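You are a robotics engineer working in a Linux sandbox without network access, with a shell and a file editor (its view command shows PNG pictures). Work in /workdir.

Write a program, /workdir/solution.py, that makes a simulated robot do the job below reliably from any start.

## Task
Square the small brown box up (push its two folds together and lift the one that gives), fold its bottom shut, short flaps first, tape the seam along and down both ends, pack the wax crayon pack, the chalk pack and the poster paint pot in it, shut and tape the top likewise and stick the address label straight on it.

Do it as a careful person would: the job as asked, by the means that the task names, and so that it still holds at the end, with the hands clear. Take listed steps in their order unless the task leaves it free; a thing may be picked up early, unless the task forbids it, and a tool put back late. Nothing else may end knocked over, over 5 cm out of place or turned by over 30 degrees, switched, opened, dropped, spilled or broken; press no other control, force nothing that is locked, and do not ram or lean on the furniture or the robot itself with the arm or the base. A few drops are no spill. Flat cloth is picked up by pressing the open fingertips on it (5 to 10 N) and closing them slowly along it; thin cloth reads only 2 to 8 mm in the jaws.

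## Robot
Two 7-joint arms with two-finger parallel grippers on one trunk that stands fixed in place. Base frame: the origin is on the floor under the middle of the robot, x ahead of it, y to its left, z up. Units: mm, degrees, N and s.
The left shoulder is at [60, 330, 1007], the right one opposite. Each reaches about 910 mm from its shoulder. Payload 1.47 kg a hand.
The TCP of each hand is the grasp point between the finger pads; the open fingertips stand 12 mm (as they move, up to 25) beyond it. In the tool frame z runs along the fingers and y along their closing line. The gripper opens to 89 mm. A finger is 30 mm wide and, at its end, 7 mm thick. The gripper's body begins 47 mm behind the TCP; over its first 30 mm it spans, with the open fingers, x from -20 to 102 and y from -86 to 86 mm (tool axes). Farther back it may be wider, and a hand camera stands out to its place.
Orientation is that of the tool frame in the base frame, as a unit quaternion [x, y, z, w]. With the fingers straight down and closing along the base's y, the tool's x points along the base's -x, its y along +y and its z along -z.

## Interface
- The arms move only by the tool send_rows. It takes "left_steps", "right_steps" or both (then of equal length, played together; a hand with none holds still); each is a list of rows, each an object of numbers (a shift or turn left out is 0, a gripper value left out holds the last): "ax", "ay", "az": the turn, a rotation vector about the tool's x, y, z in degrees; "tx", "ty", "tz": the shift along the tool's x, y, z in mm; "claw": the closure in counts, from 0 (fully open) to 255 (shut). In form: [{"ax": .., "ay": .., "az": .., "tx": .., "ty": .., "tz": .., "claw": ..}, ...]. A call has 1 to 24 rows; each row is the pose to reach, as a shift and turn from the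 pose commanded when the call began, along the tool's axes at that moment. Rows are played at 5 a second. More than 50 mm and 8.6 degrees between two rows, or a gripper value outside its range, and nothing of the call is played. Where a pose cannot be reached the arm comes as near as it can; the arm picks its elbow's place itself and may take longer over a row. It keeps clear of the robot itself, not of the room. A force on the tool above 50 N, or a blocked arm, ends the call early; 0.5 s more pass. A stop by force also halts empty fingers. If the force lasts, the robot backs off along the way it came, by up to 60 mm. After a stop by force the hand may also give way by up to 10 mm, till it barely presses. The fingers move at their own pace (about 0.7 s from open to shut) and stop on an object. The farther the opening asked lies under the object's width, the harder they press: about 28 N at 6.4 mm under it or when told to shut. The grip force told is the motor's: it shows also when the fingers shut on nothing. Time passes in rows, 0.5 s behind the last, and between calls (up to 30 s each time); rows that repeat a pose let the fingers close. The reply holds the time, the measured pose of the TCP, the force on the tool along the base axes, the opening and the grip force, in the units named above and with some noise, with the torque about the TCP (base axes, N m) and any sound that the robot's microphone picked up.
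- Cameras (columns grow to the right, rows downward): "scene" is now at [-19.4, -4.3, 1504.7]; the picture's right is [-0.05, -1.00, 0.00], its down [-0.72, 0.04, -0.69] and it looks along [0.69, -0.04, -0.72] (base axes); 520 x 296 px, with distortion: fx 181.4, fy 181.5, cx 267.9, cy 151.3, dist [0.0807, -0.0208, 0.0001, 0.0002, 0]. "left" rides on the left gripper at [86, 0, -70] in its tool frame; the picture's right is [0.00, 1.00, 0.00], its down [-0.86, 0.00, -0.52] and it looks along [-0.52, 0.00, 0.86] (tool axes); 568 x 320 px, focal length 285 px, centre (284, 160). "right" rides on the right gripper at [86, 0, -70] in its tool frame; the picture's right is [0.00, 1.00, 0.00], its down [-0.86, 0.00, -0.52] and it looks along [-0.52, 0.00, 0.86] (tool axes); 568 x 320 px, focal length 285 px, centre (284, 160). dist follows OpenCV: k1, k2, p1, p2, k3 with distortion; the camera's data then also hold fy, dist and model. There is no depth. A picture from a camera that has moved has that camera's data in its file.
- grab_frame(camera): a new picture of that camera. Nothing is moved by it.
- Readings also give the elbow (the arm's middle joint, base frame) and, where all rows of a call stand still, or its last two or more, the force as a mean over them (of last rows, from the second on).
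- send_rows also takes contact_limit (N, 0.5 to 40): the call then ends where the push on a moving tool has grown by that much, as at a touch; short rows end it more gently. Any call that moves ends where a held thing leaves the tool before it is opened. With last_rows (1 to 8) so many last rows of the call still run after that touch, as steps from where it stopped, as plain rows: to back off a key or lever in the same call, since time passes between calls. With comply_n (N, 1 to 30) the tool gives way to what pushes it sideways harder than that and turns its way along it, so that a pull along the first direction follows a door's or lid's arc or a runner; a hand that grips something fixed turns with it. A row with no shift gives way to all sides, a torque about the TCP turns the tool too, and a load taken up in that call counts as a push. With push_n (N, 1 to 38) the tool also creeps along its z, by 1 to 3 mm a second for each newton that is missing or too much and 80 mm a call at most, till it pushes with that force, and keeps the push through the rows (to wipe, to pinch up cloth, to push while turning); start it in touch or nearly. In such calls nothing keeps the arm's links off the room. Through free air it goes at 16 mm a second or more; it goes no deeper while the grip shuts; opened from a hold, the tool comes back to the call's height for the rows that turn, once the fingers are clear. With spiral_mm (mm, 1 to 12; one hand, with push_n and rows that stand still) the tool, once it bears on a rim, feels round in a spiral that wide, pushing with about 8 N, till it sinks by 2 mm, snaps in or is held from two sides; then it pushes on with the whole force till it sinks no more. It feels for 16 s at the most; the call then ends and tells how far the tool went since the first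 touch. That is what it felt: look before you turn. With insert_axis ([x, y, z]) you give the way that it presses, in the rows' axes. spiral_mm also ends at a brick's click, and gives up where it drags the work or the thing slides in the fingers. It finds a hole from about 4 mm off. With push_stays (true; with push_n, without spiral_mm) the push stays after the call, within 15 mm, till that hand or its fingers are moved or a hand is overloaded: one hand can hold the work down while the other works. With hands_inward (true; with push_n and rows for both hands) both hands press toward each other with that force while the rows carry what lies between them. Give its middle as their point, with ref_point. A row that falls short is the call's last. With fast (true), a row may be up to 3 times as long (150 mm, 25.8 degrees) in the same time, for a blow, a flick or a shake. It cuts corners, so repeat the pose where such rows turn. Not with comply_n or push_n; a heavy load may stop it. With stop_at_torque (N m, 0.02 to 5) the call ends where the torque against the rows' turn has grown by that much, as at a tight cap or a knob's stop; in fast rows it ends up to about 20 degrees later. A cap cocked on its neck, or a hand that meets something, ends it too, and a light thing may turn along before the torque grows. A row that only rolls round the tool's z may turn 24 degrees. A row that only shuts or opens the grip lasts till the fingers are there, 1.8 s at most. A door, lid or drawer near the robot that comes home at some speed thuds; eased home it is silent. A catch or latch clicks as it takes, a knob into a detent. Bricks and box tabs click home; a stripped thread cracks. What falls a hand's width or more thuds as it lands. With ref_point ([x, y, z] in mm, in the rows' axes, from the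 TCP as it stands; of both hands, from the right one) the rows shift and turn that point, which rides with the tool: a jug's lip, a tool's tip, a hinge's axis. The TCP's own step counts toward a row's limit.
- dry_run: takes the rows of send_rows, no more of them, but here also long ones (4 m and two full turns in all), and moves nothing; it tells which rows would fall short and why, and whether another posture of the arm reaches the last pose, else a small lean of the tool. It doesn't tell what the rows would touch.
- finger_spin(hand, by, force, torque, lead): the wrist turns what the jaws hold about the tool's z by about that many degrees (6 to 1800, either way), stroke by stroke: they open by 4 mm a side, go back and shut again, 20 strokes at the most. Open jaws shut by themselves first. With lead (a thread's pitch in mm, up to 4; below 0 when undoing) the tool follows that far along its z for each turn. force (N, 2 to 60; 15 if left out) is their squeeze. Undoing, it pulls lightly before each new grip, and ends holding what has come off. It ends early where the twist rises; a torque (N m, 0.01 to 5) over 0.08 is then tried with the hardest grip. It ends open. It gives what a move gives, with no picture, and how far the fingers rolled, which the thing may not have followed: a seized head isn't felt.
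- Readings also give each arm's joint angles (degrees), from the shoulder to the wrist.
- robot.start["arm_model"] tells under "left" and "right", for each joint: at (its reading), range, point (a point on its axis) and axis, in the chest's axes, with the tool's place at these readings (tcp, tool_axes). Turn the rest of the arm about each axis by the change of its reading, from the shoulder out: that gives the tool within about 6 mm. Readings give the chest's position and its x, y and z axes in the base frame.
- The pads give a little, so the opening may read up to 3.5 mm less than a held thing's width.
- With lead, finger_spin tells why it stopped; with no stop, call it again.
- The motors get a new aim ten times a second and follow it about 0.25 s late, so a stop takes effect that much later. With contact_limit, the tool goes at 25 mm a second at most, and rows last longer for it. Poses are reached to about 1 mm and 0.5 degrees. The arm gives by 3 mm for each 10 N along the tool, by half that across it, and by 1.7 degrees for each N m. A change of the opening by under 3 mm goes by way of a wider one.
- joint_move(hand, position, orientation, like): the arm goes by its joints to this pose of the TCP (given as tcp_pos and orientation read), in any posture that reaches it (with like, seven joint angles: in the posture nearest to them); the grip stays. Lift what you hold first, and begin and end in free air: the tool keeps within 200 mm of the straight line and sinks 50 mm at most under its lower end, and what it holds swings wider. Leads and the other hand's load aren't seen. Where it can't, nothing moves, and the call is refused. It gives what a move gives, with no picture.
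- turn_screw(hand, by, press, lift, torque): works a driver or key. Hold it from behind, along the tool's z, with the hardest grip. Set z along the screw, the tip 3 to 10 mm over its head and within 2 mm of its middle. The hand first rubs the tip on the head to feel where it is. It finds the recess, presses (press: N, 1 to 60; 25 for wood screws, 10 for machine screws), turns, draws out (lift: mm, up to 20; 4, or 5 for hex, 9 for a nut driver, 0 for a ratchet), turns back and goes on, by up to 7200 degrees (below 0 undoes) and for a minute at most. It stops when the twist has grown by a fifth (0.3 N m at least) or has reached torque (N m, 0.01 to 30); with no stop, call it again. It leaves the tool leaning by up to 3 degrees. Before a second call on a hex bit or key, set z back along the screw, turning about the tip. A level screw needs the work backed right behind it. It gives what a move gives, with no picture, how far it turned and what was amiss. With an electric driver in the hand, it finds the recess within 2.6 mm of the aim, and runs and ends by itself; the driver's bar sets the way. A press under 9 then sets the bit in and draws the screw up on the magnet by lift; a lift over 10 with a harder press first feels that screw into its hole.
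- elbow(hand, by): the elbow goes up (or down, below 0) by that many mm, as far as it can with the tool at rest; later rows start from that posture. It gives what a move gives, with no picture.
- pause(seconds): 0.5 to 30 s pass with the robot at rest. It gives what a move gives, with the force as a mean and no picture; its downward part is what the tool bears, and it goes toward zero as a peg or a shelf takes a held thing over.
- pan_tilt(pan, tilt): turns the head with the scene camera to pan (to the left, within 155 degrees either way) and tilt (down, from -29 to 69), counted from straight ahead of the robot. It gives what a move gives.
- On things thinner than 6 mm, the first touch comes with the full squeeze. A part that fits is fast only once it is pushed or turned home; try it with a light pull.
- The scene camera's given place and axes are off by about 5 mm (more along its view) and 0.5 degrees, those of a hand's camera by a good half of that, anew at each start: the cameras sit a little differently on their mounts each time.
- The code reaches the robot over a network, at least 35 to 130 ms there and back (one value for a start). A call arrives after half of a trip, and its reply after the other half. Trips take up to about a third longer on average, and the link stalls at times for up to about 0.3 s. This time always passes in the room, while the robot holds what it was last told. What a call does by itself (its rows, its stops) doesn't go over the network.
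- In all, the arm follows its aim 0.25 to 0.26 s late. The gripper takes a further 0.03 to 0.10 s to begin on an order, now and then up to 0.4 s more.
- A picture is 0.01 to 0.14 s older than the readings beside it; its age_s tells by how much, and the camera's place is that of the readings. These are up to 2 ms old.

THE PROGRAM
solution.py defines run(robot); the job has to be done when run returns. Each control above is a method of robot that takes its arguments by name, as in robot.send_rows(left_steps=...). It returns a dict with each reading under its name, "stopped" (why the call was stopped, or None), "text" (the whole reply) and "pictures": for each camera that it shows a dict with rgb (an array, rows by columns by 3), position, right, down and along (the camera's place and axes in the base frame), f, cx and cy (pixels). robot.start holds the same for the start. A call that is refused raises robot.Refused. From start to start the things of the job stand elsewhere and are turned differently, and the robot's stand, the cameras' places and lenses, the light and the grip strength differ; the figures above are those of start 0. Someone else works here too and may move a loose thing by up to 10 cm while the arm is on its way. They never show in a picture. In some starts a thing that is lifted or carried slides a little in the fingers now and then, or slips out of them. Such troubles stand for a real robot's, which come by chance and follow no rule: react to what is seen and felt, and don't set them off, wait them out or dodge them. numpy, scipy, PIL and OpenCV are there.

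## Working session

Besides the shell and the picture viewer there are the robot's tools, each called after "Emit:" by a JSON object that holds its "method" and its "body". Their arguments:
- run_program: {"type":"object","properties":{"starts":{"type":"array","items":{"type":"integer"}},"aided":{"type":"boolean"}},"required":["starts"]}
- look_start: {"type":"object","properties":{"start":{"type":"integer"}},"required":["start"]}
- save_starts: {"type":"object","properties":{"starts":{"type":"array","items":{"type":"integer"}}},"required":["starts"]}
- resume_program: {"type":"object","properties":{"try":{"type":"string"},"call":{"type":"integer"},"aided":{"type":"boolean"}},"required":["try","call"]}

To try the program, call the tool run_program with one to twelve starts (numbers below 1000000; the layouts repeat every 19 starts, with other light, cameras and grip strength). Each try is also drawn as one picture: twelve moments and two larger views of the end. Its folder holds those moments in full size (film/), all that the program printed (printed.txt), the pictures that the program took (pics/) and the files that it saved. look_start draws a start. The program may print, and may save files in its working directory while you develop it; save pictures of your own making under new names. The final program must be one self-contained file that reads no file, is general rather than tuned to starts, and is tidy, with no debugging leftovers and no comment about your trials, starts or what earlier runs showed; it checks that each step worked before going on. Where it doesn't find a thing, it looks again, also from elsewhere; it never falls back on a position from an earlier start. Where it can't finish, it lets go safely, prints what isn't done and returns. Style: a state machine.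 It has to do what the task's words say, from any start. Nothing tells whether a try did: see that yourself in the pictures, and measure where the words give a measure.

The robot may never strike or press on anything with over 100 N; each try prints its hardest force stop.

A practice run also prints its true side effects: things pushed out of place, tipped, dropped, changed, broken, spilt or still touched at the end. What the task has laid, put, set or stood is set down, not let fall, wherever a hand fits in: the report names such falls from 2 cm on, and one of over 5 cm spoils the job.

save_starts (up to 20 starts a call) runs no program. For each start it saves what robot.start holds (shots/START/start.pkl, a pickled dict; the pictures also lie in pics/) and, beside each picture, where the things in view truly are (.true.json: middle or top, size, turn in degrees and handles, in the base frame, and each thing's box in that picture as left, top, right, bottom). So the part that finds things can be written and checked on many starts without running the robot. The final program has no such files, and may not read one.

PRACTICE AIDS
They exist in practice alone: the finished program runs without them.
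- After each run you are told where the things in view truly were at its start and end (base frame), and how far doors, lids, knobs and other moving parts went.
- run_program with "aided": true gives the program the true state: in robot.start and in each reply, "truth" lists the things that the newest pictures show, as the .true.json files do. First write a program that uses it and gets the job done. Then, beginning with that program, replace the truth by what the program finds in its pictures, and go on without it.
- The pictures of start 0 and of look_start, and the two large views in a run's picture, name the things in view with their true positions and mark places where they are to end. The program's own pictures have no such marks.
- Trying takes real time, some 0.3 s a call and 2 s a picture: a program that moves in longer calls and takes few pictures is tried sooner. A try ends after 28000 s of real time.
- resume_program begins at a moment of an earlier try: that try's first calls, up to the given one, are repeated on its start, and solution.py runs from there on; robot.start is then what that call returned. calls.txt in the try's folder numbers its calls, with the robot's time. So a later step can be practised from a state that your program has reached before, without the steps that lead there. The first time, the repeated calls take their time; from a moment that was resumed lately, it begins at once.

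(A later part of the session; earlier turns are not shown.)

```bash
cd /workdir; sed -n 1,360p src/d_job.py
```

```text
# ---------------------------------------------------------------- the job

HOME = {"left": Pose(np.array([590.0, 330.0, 1060.0]), upright(0)),
        "right": Pose(np.array([480.0, -470.0, 1070.0]), upright(0))}
LEVEL = Pose(np.array([700.0, 330.0, 1000.0]), upright(0, 80))    # here the left wrist is bent upward
BY_THE_GUN = Pose(np.array([580.0, -470.0, 1060.0]), upright(-60))
PLAIN_POSTURE = (0, 0, 0, 90, 0, 90, 0)
WINGED_POSTURE = (-40, 14, 43, 89, -9, 81, 3)
PINCH_POSTURE = (45, 0, 0, 143, -100, 80, 52)
GUN_POSTURE = (15, 15, -40, 90, 10, 80, 40)
LABEL_POSTURE = (60, 39, -35, 136, 31, -70, 103)
WORK_X, WORK_Y, WORK_ANGLE = 625.0, (-255.0, -190.0), 57.0   # where both arms get at all of the box
GOODS = (CRAYONS, CHALK, POT)
RECOVERY = {"fetch": "free_hands", "pass_on": "free_hands", "pack": "free_hands", "take_gun": "take_gun"}


class Job:
    """The state machine: each state does one step, checks it and names the next state."""

    def __init__(self, arms, eyes):
        self.arms, self.eyes = arms, eyes
        self.state = "survey"
        self.tube = self.box = self.gun = self.gun_home = self.gun_grasp = self.grasp = self.work_place = self.mat = None
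        self.taped, self.skew = False, 0
        self.things = {}
        self.packed = []

    def run(self):
        setbacks = Counter()
        while self.state:
            try:
                self.state = getattr(self, self.state)()
            except Trouble as trouble:
                print(f"{self.state}: {trouble}")
                setbacks[self.state] += 1
                if self.state not in RECOVERY or setbacks[self.state] > 3:
                    return self.give_up()
                self.state = RECOVERY[self.state]

    def give_up(self):
        print("Not done:", self.state)

    def free_hands(self):
        arms = self.arms
        for hand in HANDS:
            need(arms.opening(hand) < 2 or hand not in arms.carrying, "a hand is still full")
            arms.grip(hand, 20)
        return "fetch"

    # ---- helpers

    def look(self, *hands):
        return [self.eyes.picture(self.arms, hand) for hand in hands]

    def go_home(self, hand, by_way_of=()):
        """Take the hand to its rest, and undo the elbow's drift."""
        self.arms.go(hand, [*by_way_of, HOME[hand]])
        self.arms.swing(hand, HOME[hand], PLAIN_POSTURE)

    def box_view(self, hand):
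        box = self.box
        if hand == "left":
            return looking(box.point(260, 0, 230), box.point(20, 0, -40), box.angle - 90)
        return looking(box.point(0, -200, 280), box.point(0, 0, -50), box.angle - 180)

    def observe_box(self, *hands):
        """Take these hands to their views of the box, and measure it anew."""
        self.arms.move(**{hand: self.box_view(hand) for hand in hands}, gently=True,
                       openings=dict.fromkeys(hands, FULL_OPENING))
        self.box = self.eyes.box(self.look(*hands), self.box)
        return self.box

    def obstacles(self, but=None):
        things = [thing for name, thing in self.things.items() if name != but]
        return things + self.gun.blocks() + ([self.box.block()] if self.box else [])

    def room(self, pose, opening, but=None, load=np.empty((0, 3))):
        """How far the hand in this pose, with a load's points, stays from the things around."""
        points = np.vstack([hand_points(opening), load]) @ pose.R.T + pose.p
        return min(thing.distance(points) for thing in self.obstacles(but))

    # ---- states

    def survey(self):
        """Look the table over from several sides, which also calibrates the hand cameras."""
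        arms = self.arms
        for hand in ("right", "left"):
            arms.swing(hand, HOME[hand], PLAIN_POSTURE)
        arms.move(left=looking([660, 120, 1200], [660, 120, 0], 0), gently=True,
                  right=looking([660, -400, 1230], [660, -400, 0], 0), openings=dict.fromkeys(HANDS, FULL_OPENING))
        pictures = self.look("right", "left")
        middle = self.eyes.mat_middle(pictures)
        for hand, sides in (("right", ((75, 0, 400), (0, 0, 0), (-75, 0, 450))), ("left", ((-70, 280, 420), (0, 0, 0), (80, 260, 400)))):
            for angle, aside, height in sides:
                if not height:
                    arms.go(hand, arms.pose(hand)._replace(R=upright(0, 20)))
                    continue
                eye = at_height(middle, middle[2] + height) + aside * Y - 50 * X
                arms.go(hand, within_reach(hand, looking(eye, middle + aside / 4 * Y, angle)), gently=True)
                pictures += self.look(hand)
            self.go_home(hand)
        self.tube, self.gun, self.things = self.eyes.survey(pictures)
        self.gun_home = self.gun
        self.mat = middle
        self.work_place = np.array([WORK_X, np.clip(middle[1] + 28, *WORK_Y), middle[2]])
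        return "straighten"

    def fold_fingers(self, angle):
        """Both hands' poses, facing this heading, on the mat just outside the flat box's folds."""
        tube = self.tube
        axes, away = turn(Z, angle), heading(tube.angle)
        spare = abs(sin(angle - tube.angle)) * tube.right
        lefts = [touching(tube.fold - 15 * tube.right - 14 * spare + shift * away,
                          axes @ turn(Y, -pitch) @ turn(X, -10) @ upright(0), -Z)
                 for pitch in (28, 34, 40, 46) for shift in (5, -15, 25)]
        rights = [Pose(tube.fold + 385 * tube.right + 8 * spare + shift * away + pitch / 8 * Z - R @ [-15, 0, 26], R)
                  for pitch in (0, 8, 16, 24) for R in [axes @ turn(Y, -pitch) @ turn(X, -9) @ upright(-90)]
                  for shift in (-8, -25, 12)]
        return [max(poses, key=lambda pose: min(self.room(pose, 0), 12, EASY_SPAN + 12 - span(hand, pose.shifted(60 * Z))))
                for hand, poses in zip(HANDS, (lefts, rights))]

    def meet_folds(self, angle):
        """Stand a finger beside each fold of the flat box, and bring both up to it."""
        arms = self.arms
        for _ in range(3):
            left, right = self.fold_fingers(angle)
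            arms.move(left=within_reach("left", left.shifted(150 * Z)), gently=True,
                      right=within_reach("right", right.shifted(170 * Z)), openings=dict.fromkeys(HANDS, FULL_OPENING))
            was, self.tube = self.tube, self.eyes.tube(self.look("right", "left"), self.tube)
            if norm(self.tube.fold - was.fold) < 25:
                break
        tube = self.tube
        left, right = self.fold_fingers(angle + tube.angle - was.angle)
        arms.move(left=[within_reach("left", left.shifted(110 * Z)), left.shifted(60 * Z), left.shifted(22 * Z)],
                  right=[within_reach("right", right.shifted(110 * Z)), right.shifted(60 * Z), right.shifted(22 * Z)],
                  openings=dict.fromkeys(HANDS, 0))
        for hand, pose in zip(HANDS, (left, right)):
            need(arms.go(hand, pose.shifted(-12 * Z), touch=3), "a finger found no mat")
            need(arms.pose(hand).p[2] < pose.p[2] + 4.5, "a finger came down on the box")
        left = arms.pose("left").shifted(0.5 * Z + 12 * tube.right)
        right = arms.pose("right").shifted(1.5 * Z - 13 * tube.right)
        arms.move(left=left, right=right, step=6)
        return left, right

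    def straighten(self):
        """If the flat box lies askew or cramped, turn it to the mat's middle between two fingers."""
        arms, goal = self.arms, Tube(self.mat - 15 * X + 187 * heading(87), -3.0)
        if -15 < self.tube.angle < 6 and min(self.room(pose, 0) for pose in self.fold_fingers(self.tube.angle)) > 5:
            return "square_up"
        left, right = self.meet_folds(goal.angle)
        tube = self.tube

        def carried(pose):
            offset = pose.backed(-finger_length(0)).p - tube.middle
            return [fingertips_at(tube.middle + share * (goal.middle - tube.middle)
                                  + turn(Z, share * (goal.angle - tube.angle)) @ offset, pose.R)
                    for share in np.linspace(0, 1, 9)]

        arms.move(left=carried(left), right=carried(right.shifted(-14 * tube.right)), step=10, loaded=True)
        apart = {"left": -12 * goal.right, "right": 14 * goal.right}
        arms.move(**{hand: [arms.pose(hand).shifted(apart[hand] + up * Z) for up in (1, 60)] for hand in HANDS}, step=20)
        self.tube = goal
        return "square_up"

    def square_up(self):
        """Push the two folds of the flat box together and lift the right one, which gives."""
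        arms = self.arms
        left, right = self.meet_folds(self.tube.angle)
        tube = self.tube

        def lifted(angle, squeeze, higher=0):
            return right.shifted((150 * sin(angle) + higher) * Z - (150 * (1 - cos(angle)) + squeeze) * tube.right)

        arms.go("right", lifted(0, 26), step=8, loaded=True)
        push = arms.force("right") @ tube.right
        need(push > 7, "the folds slipped from the fingers")
        firm = np.clip(26 * 24 / push, 30, 48)
        arms.go("right", lifted(0, firm), step=5, loaded=True)
        arms.go("right", lifted(12, firm), step=3, loaded=True)
        arms.go("right", [lifted(20, 31, -3), lifted(30, 27, -3), lifted(45, 24, -4)], step=8, loaded=True)
        squeeze = 24
        while arms.force("right") @ tube.right > 18:
            need(arms.force("right") @ tube.right < 38, "the fold did not give")
            squeeze += 5
            arms.go("right", lifted(45, squeeze, -4), step=2, loaded=True)
        for arcs in ([(60, 24, -5), (72, 24, -5)], [(62, 9, 3), (50, -5, 5), (40, -22, 5)]):
            arms.go("right", [lifted(*arc) for arc in arcs], step=10, loaded=True)
            arms.rest(4)
        arms.move(left=left.shifted(-10 * tube.right + 50 * Z), step=20,
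                  right=arms.pose("right").shifted(20 * tube.right + 80 * Z))
        arms.move(left=[arms.pose("left").backed(130), HOME["left"]], openings=dict.fromkeys(HANDS, FULL_OPENING),
                  right=[arms.pose("right").at_height(1000),
                         view_from_above("right", tube.middle - 30 * tube.right, 450, tube.angle)], gently=True)
        self.tube = self.eyes.tube(self.look("right"), replace(tube, opened=47.0))
        need(self.tube.opened > 25, "the box stayed flat")
        return "stand_up"

    @staticmethod
    def tube_section(opened):
        """The corners of the box's section and the pinch of its upper flap, from its left fold."""
        wall = np.array([0, -150 * cos(opened), 150 * sin(opened)])
        corners = np.array([0 * Y, -224 * Y, wall, wall - 224 * Y])
        R = np.column_stack([-Y, -Z, X]) @ turn(Y, 30) @ turn(Z, 180)
        return corners, Pose(wall + [10 - TUBE / 2, -70, CARD / 2], R)

    def stand_up(self):
        """Bend the box past square so that it stays open, and stand it with its bottom up."""
        arms, tube = self.arms, self.tube

        def holding(fold, axes, opened):
            pinch = self.tube_section(opened)[1]
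            return Pose(fold + axes @ pinch.p, axes @ pinch.R)

        start = tube.fold + CARD * Z
        pinch = holding(start, turn(Z, tube.angle), tube.opened)
        arms.go("right", HOME["right"])
        arms.swing("right", Pose(np.array([520.0, -220.0, 1020.0]), self.tube_section(0)[1].R), PINCH_POSTURE)
        arms.go("right", pinch.backed(70), 55, gently=True)
        arms.go("right", pinch, step=20)
        need(1.5 < arms.grip("right", 0) < 7, "the fingers missed the flap")
        arms.carrying.add("right")
        fold = np.array([660, tube.middle[1] + 40, start[2] + 1])
        arms.go("right", [holding(start + share * (fold - start) + 2 * Z,
                                  turn(Z, tube.angle * (1 - share)) @ turn(X, -64 * share), tube.opened)
                          for share in np.linspace(0, 1, 9)[1:]], step=20, swing=5)
        bends = [holding(fold - 2 * Z, turn(X, -roll), opened)
                 for opened, roll in ((60, 58), (79, 48), (100, 37), (118, 27), (133, 18))]
        arms.go("right", bends, step=12, swing=5, loaded=True)
        arms.rest(25)                   # the creases take a set only in time
        arms.go("right", bends[3:0:-1], step=12, swing=5, loaded=True)

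        corners = self.tube_section(79)[0]
        middle = corners.mean(axis=0)
        corners = np.vstack([corners + TUBE / 2 * X, corners - TUBE / 2 * X]) - middle
        start = fold + turn(X, -48) @ middle

        def carried(share, height):
            axes = turn(Z, WORK_ANGLE * share) @ turn(Y, 90 * share) @ turn(X, -48 * (1 - share))
            z = self.work_place[2] + height - (corners @ axes.T)[:, 2].min()
            return holding(at_height(start + share * (self.work_place - start), z) - axes @ middle, axes, 79)

        arms.go("right", [carried(share, 30) for share in np.linspace(0, 1, 11)] + [carried(1, 12)], step=20, swing=5)
        need(arms.go("right", carried(1, -10), touch=3), "the box did not come to stand")
        arms.grip("right", 40)
        arms.go("right", arms.pose("right").backed(65), step=20)
        aside = np.array([440.0, -560.0, 1080.0])
        arms.go("right", [arms.pose("right").shifted(40 * Z - 40 * X), arms.pose("right")._replace(p=aside)])
        arms.swing("right", Pose(aside, upright(-90)), PLAIN_POSTURE)
        self.box = Box(self.work_place, WORK_ANGLE, bottom_up=True, shear=-11.0)
        return "fold_short_flaps"

    def fold_short_flaps(self):
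        """Push both short flaps in at once; the open right hand then holds both down."""
        arms = self.arms
        self.go_home("left")
        arms.swing("left", HOME["left"], WINGED_POSTURE)
        arms.lower_elbow("left", 1190)          # or the wrist would lock straight at the near end
        box = self.observe_box(*HANDS)

        def pushing(flap, folded, radius, offset, lean):
            stage = replace(box, shear=box.shear * np.clip(1 - folded / 50, 0, 1))
            point, _, into = stage.on_flap(flap, max(folded, box.flaps[flap] - 16), radius, offset)
            return touching(point, box.leaning(lean, 0, -box.along if flap == "near" else -box.across), into)

        # The two pushes are offset so that they square the box too.
        left = [pushing("near", folded, radius, -20, 62) for folded, radius in
                ((-90, 56), (10, 56), (30, 56), (50, 55), (70, 54), (85, 52), (102, 50))]
        right = [pushing("far", folded, radius, 5, lean) for folded, radius, lean in
                 ((-90, 56, 8), (10, 56, 8), (30, 57, 4), (50, 58, 0), (70, 59, 0), (83, 60, 0), (92, 60, 0))]
        arms.move(left=left[0].backed(45), right=within_reach("right", right[0].shifted(55 * Z)),
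                  openings=dict.fromkeys(HANDS, 0))
        arms.move(left=left[0], right=[right[0].shifted(25 * Z), right[0]], step=20)
        need(not arms.move(left=left[1:], right=right[1:], step=8, touch=20), "a short flap jammed")
        need(min(arms.force(hand)[2] for hand in HANDS) > 0.5, "a short flap slipped from the finger")
        left, right = pushing("near", 102, 50, 15, 62), pushing("far", 92, 60, -36, 0)
        arms.move(left=left, right=right, step=8, loaded=True)
        R, openings = right.R, np.linspace(0, FULL_OPENING, 9)[1:]
        arms.go("right", [fingertips_at(box.point(-52 * (1 - opening / FULL_OPENING), -36, -6), R, opening)
                          for opening in openings], openings, step=20, loaded=True)
        hold = arms.aim["right"]
        arms.go("left", left.backed(60).shifted(20 * Z), step=15)
        arms.go("right", [hold.shifted(-18 * Z), hold.shifted(-7 * Z)], step=6, loaded=True)
        self.box = replace(box, shear=0.0, flaps={**box.flaps, "far": 97.0, "near": 97.0})
        box = self.observe_box("left")
        need(min(box.flaps["far"], box.flaps["near"]) > 80, "a short flap sprang up")
        return "fold_long_flaps"

    def fold_long_flaps(self):
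        """The left hand rolls one long flap over the short ones, the right one folds the other."""
        arms, box = self.arms, self.box

        def rolling(folded, lift=0.0):
            point, out, into = box.on_flap("left", folded, 58, HALF_LENGTH - 16)
            return Pose(point + (CARD / 2 - lift) * into, frame(-box.along * cos(20) - out * sin(20), out))

        def straddling(folded, inward=22.0):
            point = box.on_flap("right", folded, 55)[0]
            return fingertips_at(point + inward * box.across, upright(box.angle - 90), 44)

        pinch = rolling(box.flaps["left"])
        arms.go("left", pinch.backed(70), 45)
        arms.go("left", pinch, step=25)
        need(1.5 < arms.grip("left", 0) < 7, "the fingers missed the long flap")
        arms.go("left", [rolling(folded) for folded in (15, 30, 45, 60, 75)], step=8, loaded=True)

        start = box.flaps["right"]
        arms.shift("right", 110 * Z - 10 * box.across, step=20)
        arms.go("right", straddling(start, 0).shifted(55 * Z), 44)
        arms.go("right", straddling(start, 0), step=15)
        need(not arms.go("right", [straddling(folded) for folded in (start, 15, 30, 45, 60, 73)], step=8, touch=20),
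             "a long flap jammed")
        arms.go("left", rolling(75, 3), 10, loaded=True)
        arms.go("left", rolling(75, 3).backed(60), step=10, loaded=True)
        arms.go("right", straddling(89), step=5, loaded=True)
        arms.press("right", 10)

        hold = fingertips_at(box.point(82, 0, 12), box.leaning(55, 0, -box.along), 50)
        arms.go("left", [hold.shifted(40 * Z + 40 * box.along), hold.shifted(25 * Z)], 50)
        arms.go("left", hold.shifted(3 * Z), step=10)
        arms.press("left", 20)
        arms.shift("right", 60 * Z, step=20)
        self.box = replace(box, flaps=dict.fromkeys(box.flaps, 90.0))
        box = self.observe_box("right")
        need(min(box.flaps.values()) > 82, "the flaps do not lie flat")
        return "take_gun"

    # ---- taping

    def gun_on_box(self, along, up, tilt):
        """The hand's pose for the roller's middle over the seam, the gun tilted forward."""
        box = self.box
        ahead = -Z * cos(tilt) - box.along * sin(tilt)
        axes = np.column_stack([ahead, np.cross(ahead, box.across), -box.across])
        return Pose(box.point(along, 0, up) + axes @ self.gun_grasp.p, axes @ self.gun_grasp.R)

    def gun_aloft(self):
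        """The hand's pose for the gun hanging in free air beside the box."""
        return Gun(np.zeros(3), -20).hand(self.gun_grasp, roll=70)._replace(p=np.array([600.0, -450.0, 1040.0]))

    def take_gun(self):
        """Take the tape gun by the front of its handle, the fingers tilted if it lies far off."""
        arms = self.arms
        view = view_from_above("right", self.gun.point(-130, 30), 320, self.gun.angle)
        arms.go("right", BY_THE_GUN, FULL_OPENING)
        arms.swing("right", BY_THE_GUN, GUN_POSTURE)
        arms.go("right", view, gently=True)
        for final in (False, True):
            self.gun = self.eyes.gun(self.look("right"), self.gun)
            tilt = max(gun.tilt_needed() for gun in (self.gun, self.gun_home)[:1 + self.taped])
            self.gun_grasp = Gun.grasp(tilt)
            grasp = self.gun.hand(self.gun_grasp)
            if not final:
                arms.go("right", within_reach("right", grasp.backed(110)), gently=True)
        arms.go("right", grasp.backed(55), 44)
        need(not arms.go("right", grasp, touch=10), "the fingers came down on the gun")
        need(18 < arms.grip("right", 0) < 26, "the fingers missed the gun's handle")
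        arms.carrying.add("right")
        arms.go("right", self.gun.hand(self.gun_grasp, 25, 4), step=10, swing=3)
```

```bash
cd /workdir; sed -n 361,700p src/d_job.py
```

```text
        if self.taped or tilt:
            return "lay_gun"
        arms.go("right", within_reach("right", self.gun.hand(self.gun_grasp, 70, 15)), step=10, swing=3)
        arms.go("right", self.gun_aloft(), step=25, swing=6, gently=True)
        return "tape"

    def roller_place(self):
        """Where the roller is, along the seam and over the box's upper face."""
        pose = self.arms.pose("right")
        offset = pose.p - pose.R @ self.gun_grasp.R.T @ self.gun_grasp.p - self.box.point()
        return offset @ self.box.along, offset[2]

    def tape(self):
        """Run the tape up the far end, along the seam and down the near end, and cut it."""
        arms, at = self.arms, self.gun_on_box
        lean = next((lean for lean in (-15, -10) if span("right", at(-142, -58, lean)) < EASY_SPAN), -5)
        arms.go("right", [at(-150, 30, 5), at(-142, -58, lean)], step=25, swing=6, gently=True)
        need(arms.go("right", at(-108, -58, lean), touch=2), "the roller did not meet the box")
        wall = self.roller_place()[0]
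        self.box = box = replace(self.box, foot=self.box.foot + (wall + 125.3) * self.box.along)
        arms.heard.clear()
        corner = [at(-121.3 + 10 * (1 - cos(angle)), 14 * sin(angle) + 2, (lean - 5) / 2) for angle in (30, 60, 90)]
        arms.go("right", [at(-121.3, -58, lean), at(-121.3, -5, lean), *corner, at(-98, 17, -5)], step=5, loaded=True)
        need(arms.go("right", at(-98, 2, -5), touch=2.5, loaded=True), "the roller did not meet the seam")
        self.gun_grasp = self.gun_grasp.shifted((12.3 - self.roller_place()[1]) * X)
        arms.go("right", [at(-90, 9, -5), at(0, 9, -5)], step=6, loaded=True)
        need("rip" in arms.heard, "the tape did not take on the box")

        hold = touching(box.point(25, 58), box.leaning(35, 30, heading(box.angle - 56)), -Z)
        arms.shift("left", 30 * Z, step=15)
        arms.go("left", [hold.shifted(45 * Z + 70 * box.along + 20 * box.across), hold.shifted(25 * Z)], 0)
        arms.go("left", hold.shifted(4 * Z), step=10)
        arms.press("left", 18)

        arms.go("right", [at(40, 8.5, 10), at(70, 8, 30), at(108, 7, 50)], step=7, loaded=True)
        arms.go("right", [at(116, 4.5, 57), at(121, -0.5, 64), at(123, -8, 70)], step=3, swing=3, loaded=True)
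        end = 123.0
        while arms.force("right")[2] > 0.5:     # the roller still rests on the edge
            end += 3
            need(end < 140, "the roller did not get round the near edge")
            arms.go("right", at(end, -8, 70), step=3, loaded=True)
        for down in (-22, -42, -63):
            end += np.clip(arms.force("right") @ box.along - 5, -3, 3) / 2
            arms.go("right", at(end, down, 70), step=5, loaded=True)
        arms.heard.clear()
        for tilt in (55, 48, 44, 40, 36, 32, 28):
            blade = 26.1 * cos(tilt) - 11.3 * sin(tilt)
            arms.go("right", at(end + max(0, blade - 12), down, tilt), step=8, swing=3, loaded=True)
            if "snap" in arms.heard:
                break
        arms.go("right", at(152, down, tilt), step=6, loaded=True)
        arms.go("right", [at(165, 40, 30), at(0, 80, 10)], step=20)
        need("snap" in arms.heard, "the tape was not cut")
        arms.shift("left", 50 * Z + 10 * box.across, step=15)
        self.taped = True
        return "lay_gun"

    def lay_gun(self):
        """Lay the gun in its place or, if that takes another grasp, as near to it as this one reaches."""
        arms, grasp = self.arms, self.gun_grasp
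        spot = self.gun_home.hand(grasp if self.taped else Gun.grasp(0), 25)
        self.gun = replace(self.gun_home, roller=self.gun_home.roller + within_reach("right", spot, 8 * (not self.taped)).p - spot.p)
        if arms.pose("right").p[2] > 900:
            arms.go("right", [self.gun_aloft(), within_reach("right", self.gun.hand(grasp, 70, 15))],
                    step=25, swing=6, gently=True)
        arms.go("right", [self.gun.hand(grasp, 25, 4), self.gun.hand(grasp, 8)], step=10, swing=3)
        need(arms.go("right", self.gun.hand(grasp, -10), touch=6), "the gun did not come to rest")
        arms.grip("right", 44)
        arms.go("right", arms.pose("right").backed(70))
        astray = norm(self.gun.roller - self.gun_home.roller) > 30
        if not self.taped or astray and not self.box.bottom_up:
            return "take_gun"
        arms.go("right", BY_THE_GUN)
        return "check_tape"

    def check_tape(self):
        box = self.observe_box(*HANDS)
        need(min(box.flaps.values()) > 80, "the tape does not hold the flaps")
        self.go_home("left")
        return "turn_over" if box.bottom_up else "take_label"

    def turn_over(self):
        """Pinch one of the flaps that the box stands on, and turn the box onto its bottom."""
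        arms, box = self.arms, self.box
        goal = Box(self.work_place, WORK_ANGLE, bottom_up=False)

        def turned(angle):
            share = np.clip((angle - 30) / 120, 0, 1)
            R = turn(Z, share * (goal.angle - box.angle)) @ turn(box.along, angle)
            middle = box.foot + share * (goal.foot - box.foot) + (90 + 45 * np.sqrt(abs(sin(angle)))) * Z
            return Pose(middle + R @ (100 * box.along - HALF_WIDTH * box.across - 71 * Z), R @ frame(-box.along, Z))

        def clear_of(pose):
            return Pose(pose.backed(80).p + 110 * Z, turn(box.across, 25) @ pose.R)

        pinch = turned(0)
        hold = fingertips_at(box.point(-10), upright(box.angle - 180), FULL_OPENING)
        aside = Pose(np.array([540.0, 40.0, 1000.0]), upright(-35, 80))
        arms.go("left", [LEVEL, aside, clear_of(pinch)], 26)
        arms.go("right", [hold.shifted(60 * Z), hold.shifted(3 * Z)], step=25)
        free = arms.pose("right")
        arms.press("right", 22)
        drag = (arms.pose("right").p - free.p) @ box.across
        arms.go("right", arms.aim["right"].shifted(-1.2 * drag * box.across), loaded=True)
        arms.go("left", [pinch.backed(55), pinch.backed(42)], step=25)
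        for sway in (2, -2, 4, -4, 0):
            if not arms.go("left", pinch, step=5, touch=9):
                break
            steady = arms.aim["right"]          # swaying the box frees the short flap, which has to give way
            arms.go("right", [steady.shifted(sway * box.across), steady], step=1, loaded=True)
        else:
            raise Trouble("the fingers did not get round the flap")
        need(1.5 < arms.grip("left", 0) < 7, "the fingers missed the flap")
        arms.carrying.add("left")
        arms.shift("right", 30 * Z, step=20)
        arms.go("right", Pose(HOME["right"].p + [60, -40, 0], upright(-80)))
        arms.go("left", [turned(angle) for angle in (2, 6, *range(15, 166, 15), 172)], step=15)
        arms.go("left", turned(180).shifted(12 * Z), step=8)
        need(arms.go("left", turned(180).shifted(-14 * Z), touch=6), "the box did not come to stand")
        steady = Pose(arms.pose("left").p - 140 * goal.along, goal.leaning(10, 0, -goal.along))
        arms.go("right", [within_reach("right", steady.shifted(110 * Z)), steady.backed(55), steady], 34, step=25)
        need(1.5 < arms.grip("right", 0) < 7, "the fingers missed the flap")
        arms.grip("left", 12)
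        arms.go("left", arms.pose("left").backed(55), step=10)
        arms.grip("right", 24)
        arms.go("right", arms.pose("right").backed(60), step=15)
        self.go_home("left", [clear_of(turned(180)), Pose(aside.p + [20, 80, 30], aside.R @ turn(Z, -90)), LEVEL])
        self.box, self.taped = replace(goal, flaps={**goal.flaps, "near": 17.0}), False
        self.observe_box("right")
        return "spread_flaps"

    def spread_flaps(self):
        """Open the hand inside the box, which bends the long flaps out of its way."""
        arms, box = self.arms, self.box

        def inside(up):
            return Pose(box.point(15, 0, up), upright(box.angle - 90))

        arms.go("right", inside(130), 20)
        need(not arms.go("right", inside(-25), touch=5), "the hand did not get into the box")
        for opening, up in ((55, -29), (68, -35), (80, -41), (FULL_OPENING, -47)):
            arms.go("right", inside(up), opening, loaded=True)
        arms.grip("right", 20)
        arms.go("right", inside(140))
        self.observe_box("right")
        return "fetch"

    # ---- packing

    def grasps(self, good, hand):
        """The ways in which the hand can take the good, best first, each as (room, pose)."""
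        angles = np.arange(0, 360, 15) if good.name == POT else good.angle + np.array([0, 180])
        ahead = bearing(good.foot - SHOULDERS[hand])
        ways = []
        for angle, tilt in itertools.product(angles, (0,) if hand == "right" else (0, 15, -15, 30, -30, 45)):
            twist = abs(wrap(angle - ahead))
            lowest = good.foot[2] + 5 + 24 * cos(tilt) + 15 * abs(sin(tilt))
            pose = Pose(at_height(good.foot, max(lowest, good.top[2] - 2)), upright(angle, tilt))
            if hand == "right" and good.name != POT:
                pose = pose.shifted(25 * heading(angle)).at_height(max(pose.p[2], good.foot[2] + 33))
            if twist < 130 and max(span(hand, pose), span(hand, pose.backed(80))) < EASY_SPAN + 6:
                room = min(self.room(pose.backed(back), good.size[1] + 22, good.name) for back in (0, 40))
                ways.append((min(room, 20) - 0.15 * abs(tilt) - 0.03 * twist, room, pose))
        return [(room, pose) for _, room, pose in sorted(ways, key=lambda way: -way[0])]

    def best_grasp(self, good):
        """The right hand's grasp if it has one with room enough, else the left hand's."""
        ways = [(hand, *way) for hand in ("right", "left") for way in self.grasps(good, hand)[:1]]
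        need(ways, f"the {good.name} is out of reach")
        hand, _, pose = max(ways, key=lambda way: min(way[1], 6))
        return hand, pose

    def outline(self, good, pose):
        """Points on the good in the tool frame of a hand that holds it in this pose."""
        grid = np.array(list(itertools.product(np.linspace(-0.5, 0.5, 5), (-0.5, 0, 0.5), (0, 0.5, 1))))
        return (good.foot + grid * good.size @ turn(Z, good.angle).T - pose.p) @ pose.R

    def turn_hand(self, hand, goal, height):
        """Go to the goal at a safe height, the hand turning by way of straight ahead."""
        start = self.arms.pose(hand)
        ahead = bearing(goal.p - SHOULDERS[hand])
        twists = [wrap(bearing(pose.R[:, 1]) + 90 - ahead) for pose in (start, goal)]
        middle = Pose((start.p + goal.p) / 2, upright(ahead + np.mean(twists)))
        way = [start, middle, goal] if abs(twists[0] - twists[1]) > 90 else [start, goal]
        way = [within_reach(hand, pose.at_height(max(height, pose.p[2]))) for pose in way]
        self.arms.go(hand, way + [goal], step=35, gently=True)

    def fetch(self):
        """Take up the next good; the left hand passes on what the right one cannot reach."""
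        arms = self.arms
        name = GOODS[len(self.packed)]
        for _ in range(4):
            good = self.things[name]
            hand, grasp = self.best_grasp(good)
            other = HANDS[hand == "left"]
            if other == "left":
                self.turn_hand(other, HOME[other], 900)
            arms.grip(hand, FULL_OPENING)
            self.turn_hand(hand, within_reach(hand, grasp.backed(110)), 980 if hand == "right" else 900)
            self.things[name] = self.eyes.thing(self.look(hand), good)
            good, was = self.things[name], good
            if norm(good.foot - was.foot) < 15 and self.best_grasp(good)[0] == hand:
                break
        else:
            raise Trouble(f"the {name} does not stay in place")
        grasp = min((pose for _, pose in self.grasps(good, hand)), key=lambda pose: norm(grasp.turn_to(pose)))
        arms.go(hand, grasp.backed(45), good.size[1] + 22)
        need(not arms.go(hand, grasp, touch=8), f"the fingers came down on the {name}")
        need(abs(arms.grip(hand, 0) + 1.5 - good.size[1]) < 5, f"the fingers missed the {name}")
        arms.carrying.add(hand)
        load = self.outline(good, grasp)
        sidesteps = [0 * X] + [45 * heading(angle) for angle in range(90, 271, 45)]
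        sidestep = max(sidesteps, key=lambda step: min(12, *(
            self.room(grasp.shifted(step + up * Z), good.size[1], name, load) for up in (10, 35, 60, 85))))
        arms.go(hand, [grasp.shifted(8 * Z), grasp.shifted(sidestep + 10 * Z),
                       within_reach(hand, grasp.shifted(sidestep + 80 * Z))], step=20)
        self.grasp = grasp
        return "pack" if hand == "right" else "pass_on"

    def pass_on(self):
        """The left hand sets its good down on a free spot that the right hand reaches."""
        arms, grasp = self.arms, self.grasp
        good = self.things[GOODS[len(self.packed)]]
        load, choices = self.outline(good, grasp), []
        facing = bearing(grasp.R[:, 1]) + 90
        for x, y, angle in itertools.product((50, 80, 110), range(-60, 161, 20), range(-90, 61, 30)):
            foot = np.array([self.eyes.mat_front + x, y, good.foot[2]])
            R = turn(Z, angle - facing)
            pose = Pose(foot + R @ (grasp.p - good.foot), R @ grasp.R)
            if span("left", pose.backed(60)) < EASY_SPAN:
                room = self.room(pose, good.size[1] + 14, good.name, load)
                moved = replace(good, foot=foot, angle=good.angle + angle - facing)
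                reach = span("right", Pose(foot + 140 * Z, upright(0)))
                choices.append((min(room, 25) - 0.3 * max(0, reach - 590) - 0.02 * abs(angle), room, pose, moved))
        choices.sort(key=lambda choice: -choice[0])
        spot = next(((pose, moved) for _, room, pose, moved in choices
                     if room > 8 and any(room > 10 for room, _ in self.grasps(moved, "right")[:1])), None)
        need(spot, f"there is no free spot for the {good.name}")
        pose, moved = spot
        self.turn_hand("left", within_reach("left", pose.shifted(100 * Z)), 885)
        arms.go("left", pose.shifted(12 * Z), step=25)
        need(arms.go("left", pose.shifted(-12 * Z), touch=3), f"the {good.name} did not come to rest")
        arms.grip("left", good.size[1] + 14)
        self.things[good.name] = moved
        arms.go("left", arms.pose("left").backed(70), step=25)
        return "fetch"

    def pack(self):
        """Set the good down in the box: the packs on each other, the pot beside them."""
        arms, box = self.arms, self.box
        good = self.things[GOODS[len(self.packed)]]
        held = self.grasp.p[2] - good.foot[2]
        if good.name == POT:
            R, base, way = upright(box.angle + 60), 0, [(-40, 150), (-47, 60), (-47, 0)]
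        else:
            R, way = upright(box.angle - 60), [(-5, 150), (-5, 63), (8, 28), (20, -2)]
            base = sum(SIZES[name][2] for name in self.packed)
        poses = [Pose(box.point(along, 0, up), R) for along, up in way]
        rest = poses[-1].at_height(box.foot[2] + FLOOR + base + held)
        self.turn_hand("right", poses[0], 985)
        arms.go("right", poses[0].shifted(-20 * Z), step=20)
        need(arms.go("right", poses[1:] + [rest.shifted(-10 * Z)], touch=4), f"the {good.name} found no rest")
        need(arms.pose("right").p[2] < rest.p[2] + 26, f"the {good.name} did not go down into the box")
        arms.grip("right", good.size[1] + 5)
        self.packed.append(self.things.pop(good.name).name)
        arms.shift("right", (good.size[2] - held + 32) * Z, step=15)
        arms.grip("right", 20)
        arms.go("right", poses[::-1], step=25)
        self.turn_hand("right", self.box_view("right"), 985)
        self.observe_box("right")
        return "fetch" if len(self.packed) < len(GOODS) else "fold_short_flaps"

    # ---- the label

    @staticmethod
    def edgewise(point, angle, dip, skew):
        """Fingers one over the other on a sheet that runs along the heading and dips, skew to it."""
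        return Pose(point, turn(Z, angle) @ turn(Y, dip) @ turn(Z, skew) @ frame(X, Y))

    def take_label(self):
        """Pinch the label's overhanging end and lift it off the feeder."""
        arms, label = self.arms, self.things[LABEL]
        arms.go("left", view_from_above("left", label.foot, 260, label.angle), gently=True)
        label = self.eyes.thing(self.look("left"), label)
        self.go_home("left")
        end = label.foot - 82 * heading(label.angle)

        self.skew = next((skew for skew in range(0, -40, -5) if norm(
            self.edgewise(end, label.angle, 15, skew).backed(255).p - SHOULDERS["left"]) < 580), -40)

        def near(back, up, dip):
            return self.edgewise(end - back * heading(label.angle) + up * Z, label.angle, dip, self.skew)

        ready = self.edgewise(np.array([620.0, 170.0, 980.0]), 0, 0, 0)
        arms.go("left", [LEVEL, ready])
        arms.swing("left", ready, LABEL_POSTURE)
        arms.go("left", [near(70, 150, 0), near(60, 55, 0), near(31, 17, 15)], 20)
        need(not arms.go("left", near(8, 4, 15), touch=8), "the fingers met the feeder")
        arms.grip("left", 0)
        arms.go("left", near(16, 55, 15), step=10)
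        arms.go("left", near(60, 190, 0), step=15)
        return "stick_label"

    def stick_label(self):
        """Lay the label along one long flap, from its free end on, and press it down."""
        arms = self.arms
        box = self.observe_box("right")
        way = [self.edgewise(box.point(along, 39, up), box.angle - 90, dip, self.skew) for along, up, dip in
               ((60, 140, 0), (60, 100, 0), (68, 70, 5), (78, 45, 12), (86, 25, 20), (88, 20, 25))]
        arms.move(left=way[0], right=looking(box.point(0, -200, 130), box.point(0, 39, 30), box.angle - 180),
                  step=20, gently=True)
        self.look("right")
        arms.go("left", way[1:], step=6)

        def press(along):
            pose = fingertips_at(box.point(along, 38), upright(box.angle - 180), 70)
            arms.go("right", pose.shifted(45 * Z), 70)
            arms.go("right", pose.shifted(4 * Z), step=15)
            arms.press("right", 12, rows=6)

        press(-20)
        arms.go("left", way[-1].shifted(4 * Z), 10)
        arms.go("left", way[-1].shifted(4 * Z + 60 * box.along), step=5)
        arms.go("left", way[-1].shifted(60 * Z + 120 * box.along), step=20)
        for along in (35, -38):
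            arms.shift("right", 25 * Z, step=20)
            press(along)
        arms.shift("right", 60 * Z, step=20)
        arms.go("left", ready := self.edgewise(np.array([620.0, 170.0, 980.0]), 0, 0, 0))
        self.observe_box("right")
        self.go_home("right")
        return None


def run(robot):
    job = Job(Arms(robot), Eyes())
    job.run()
```

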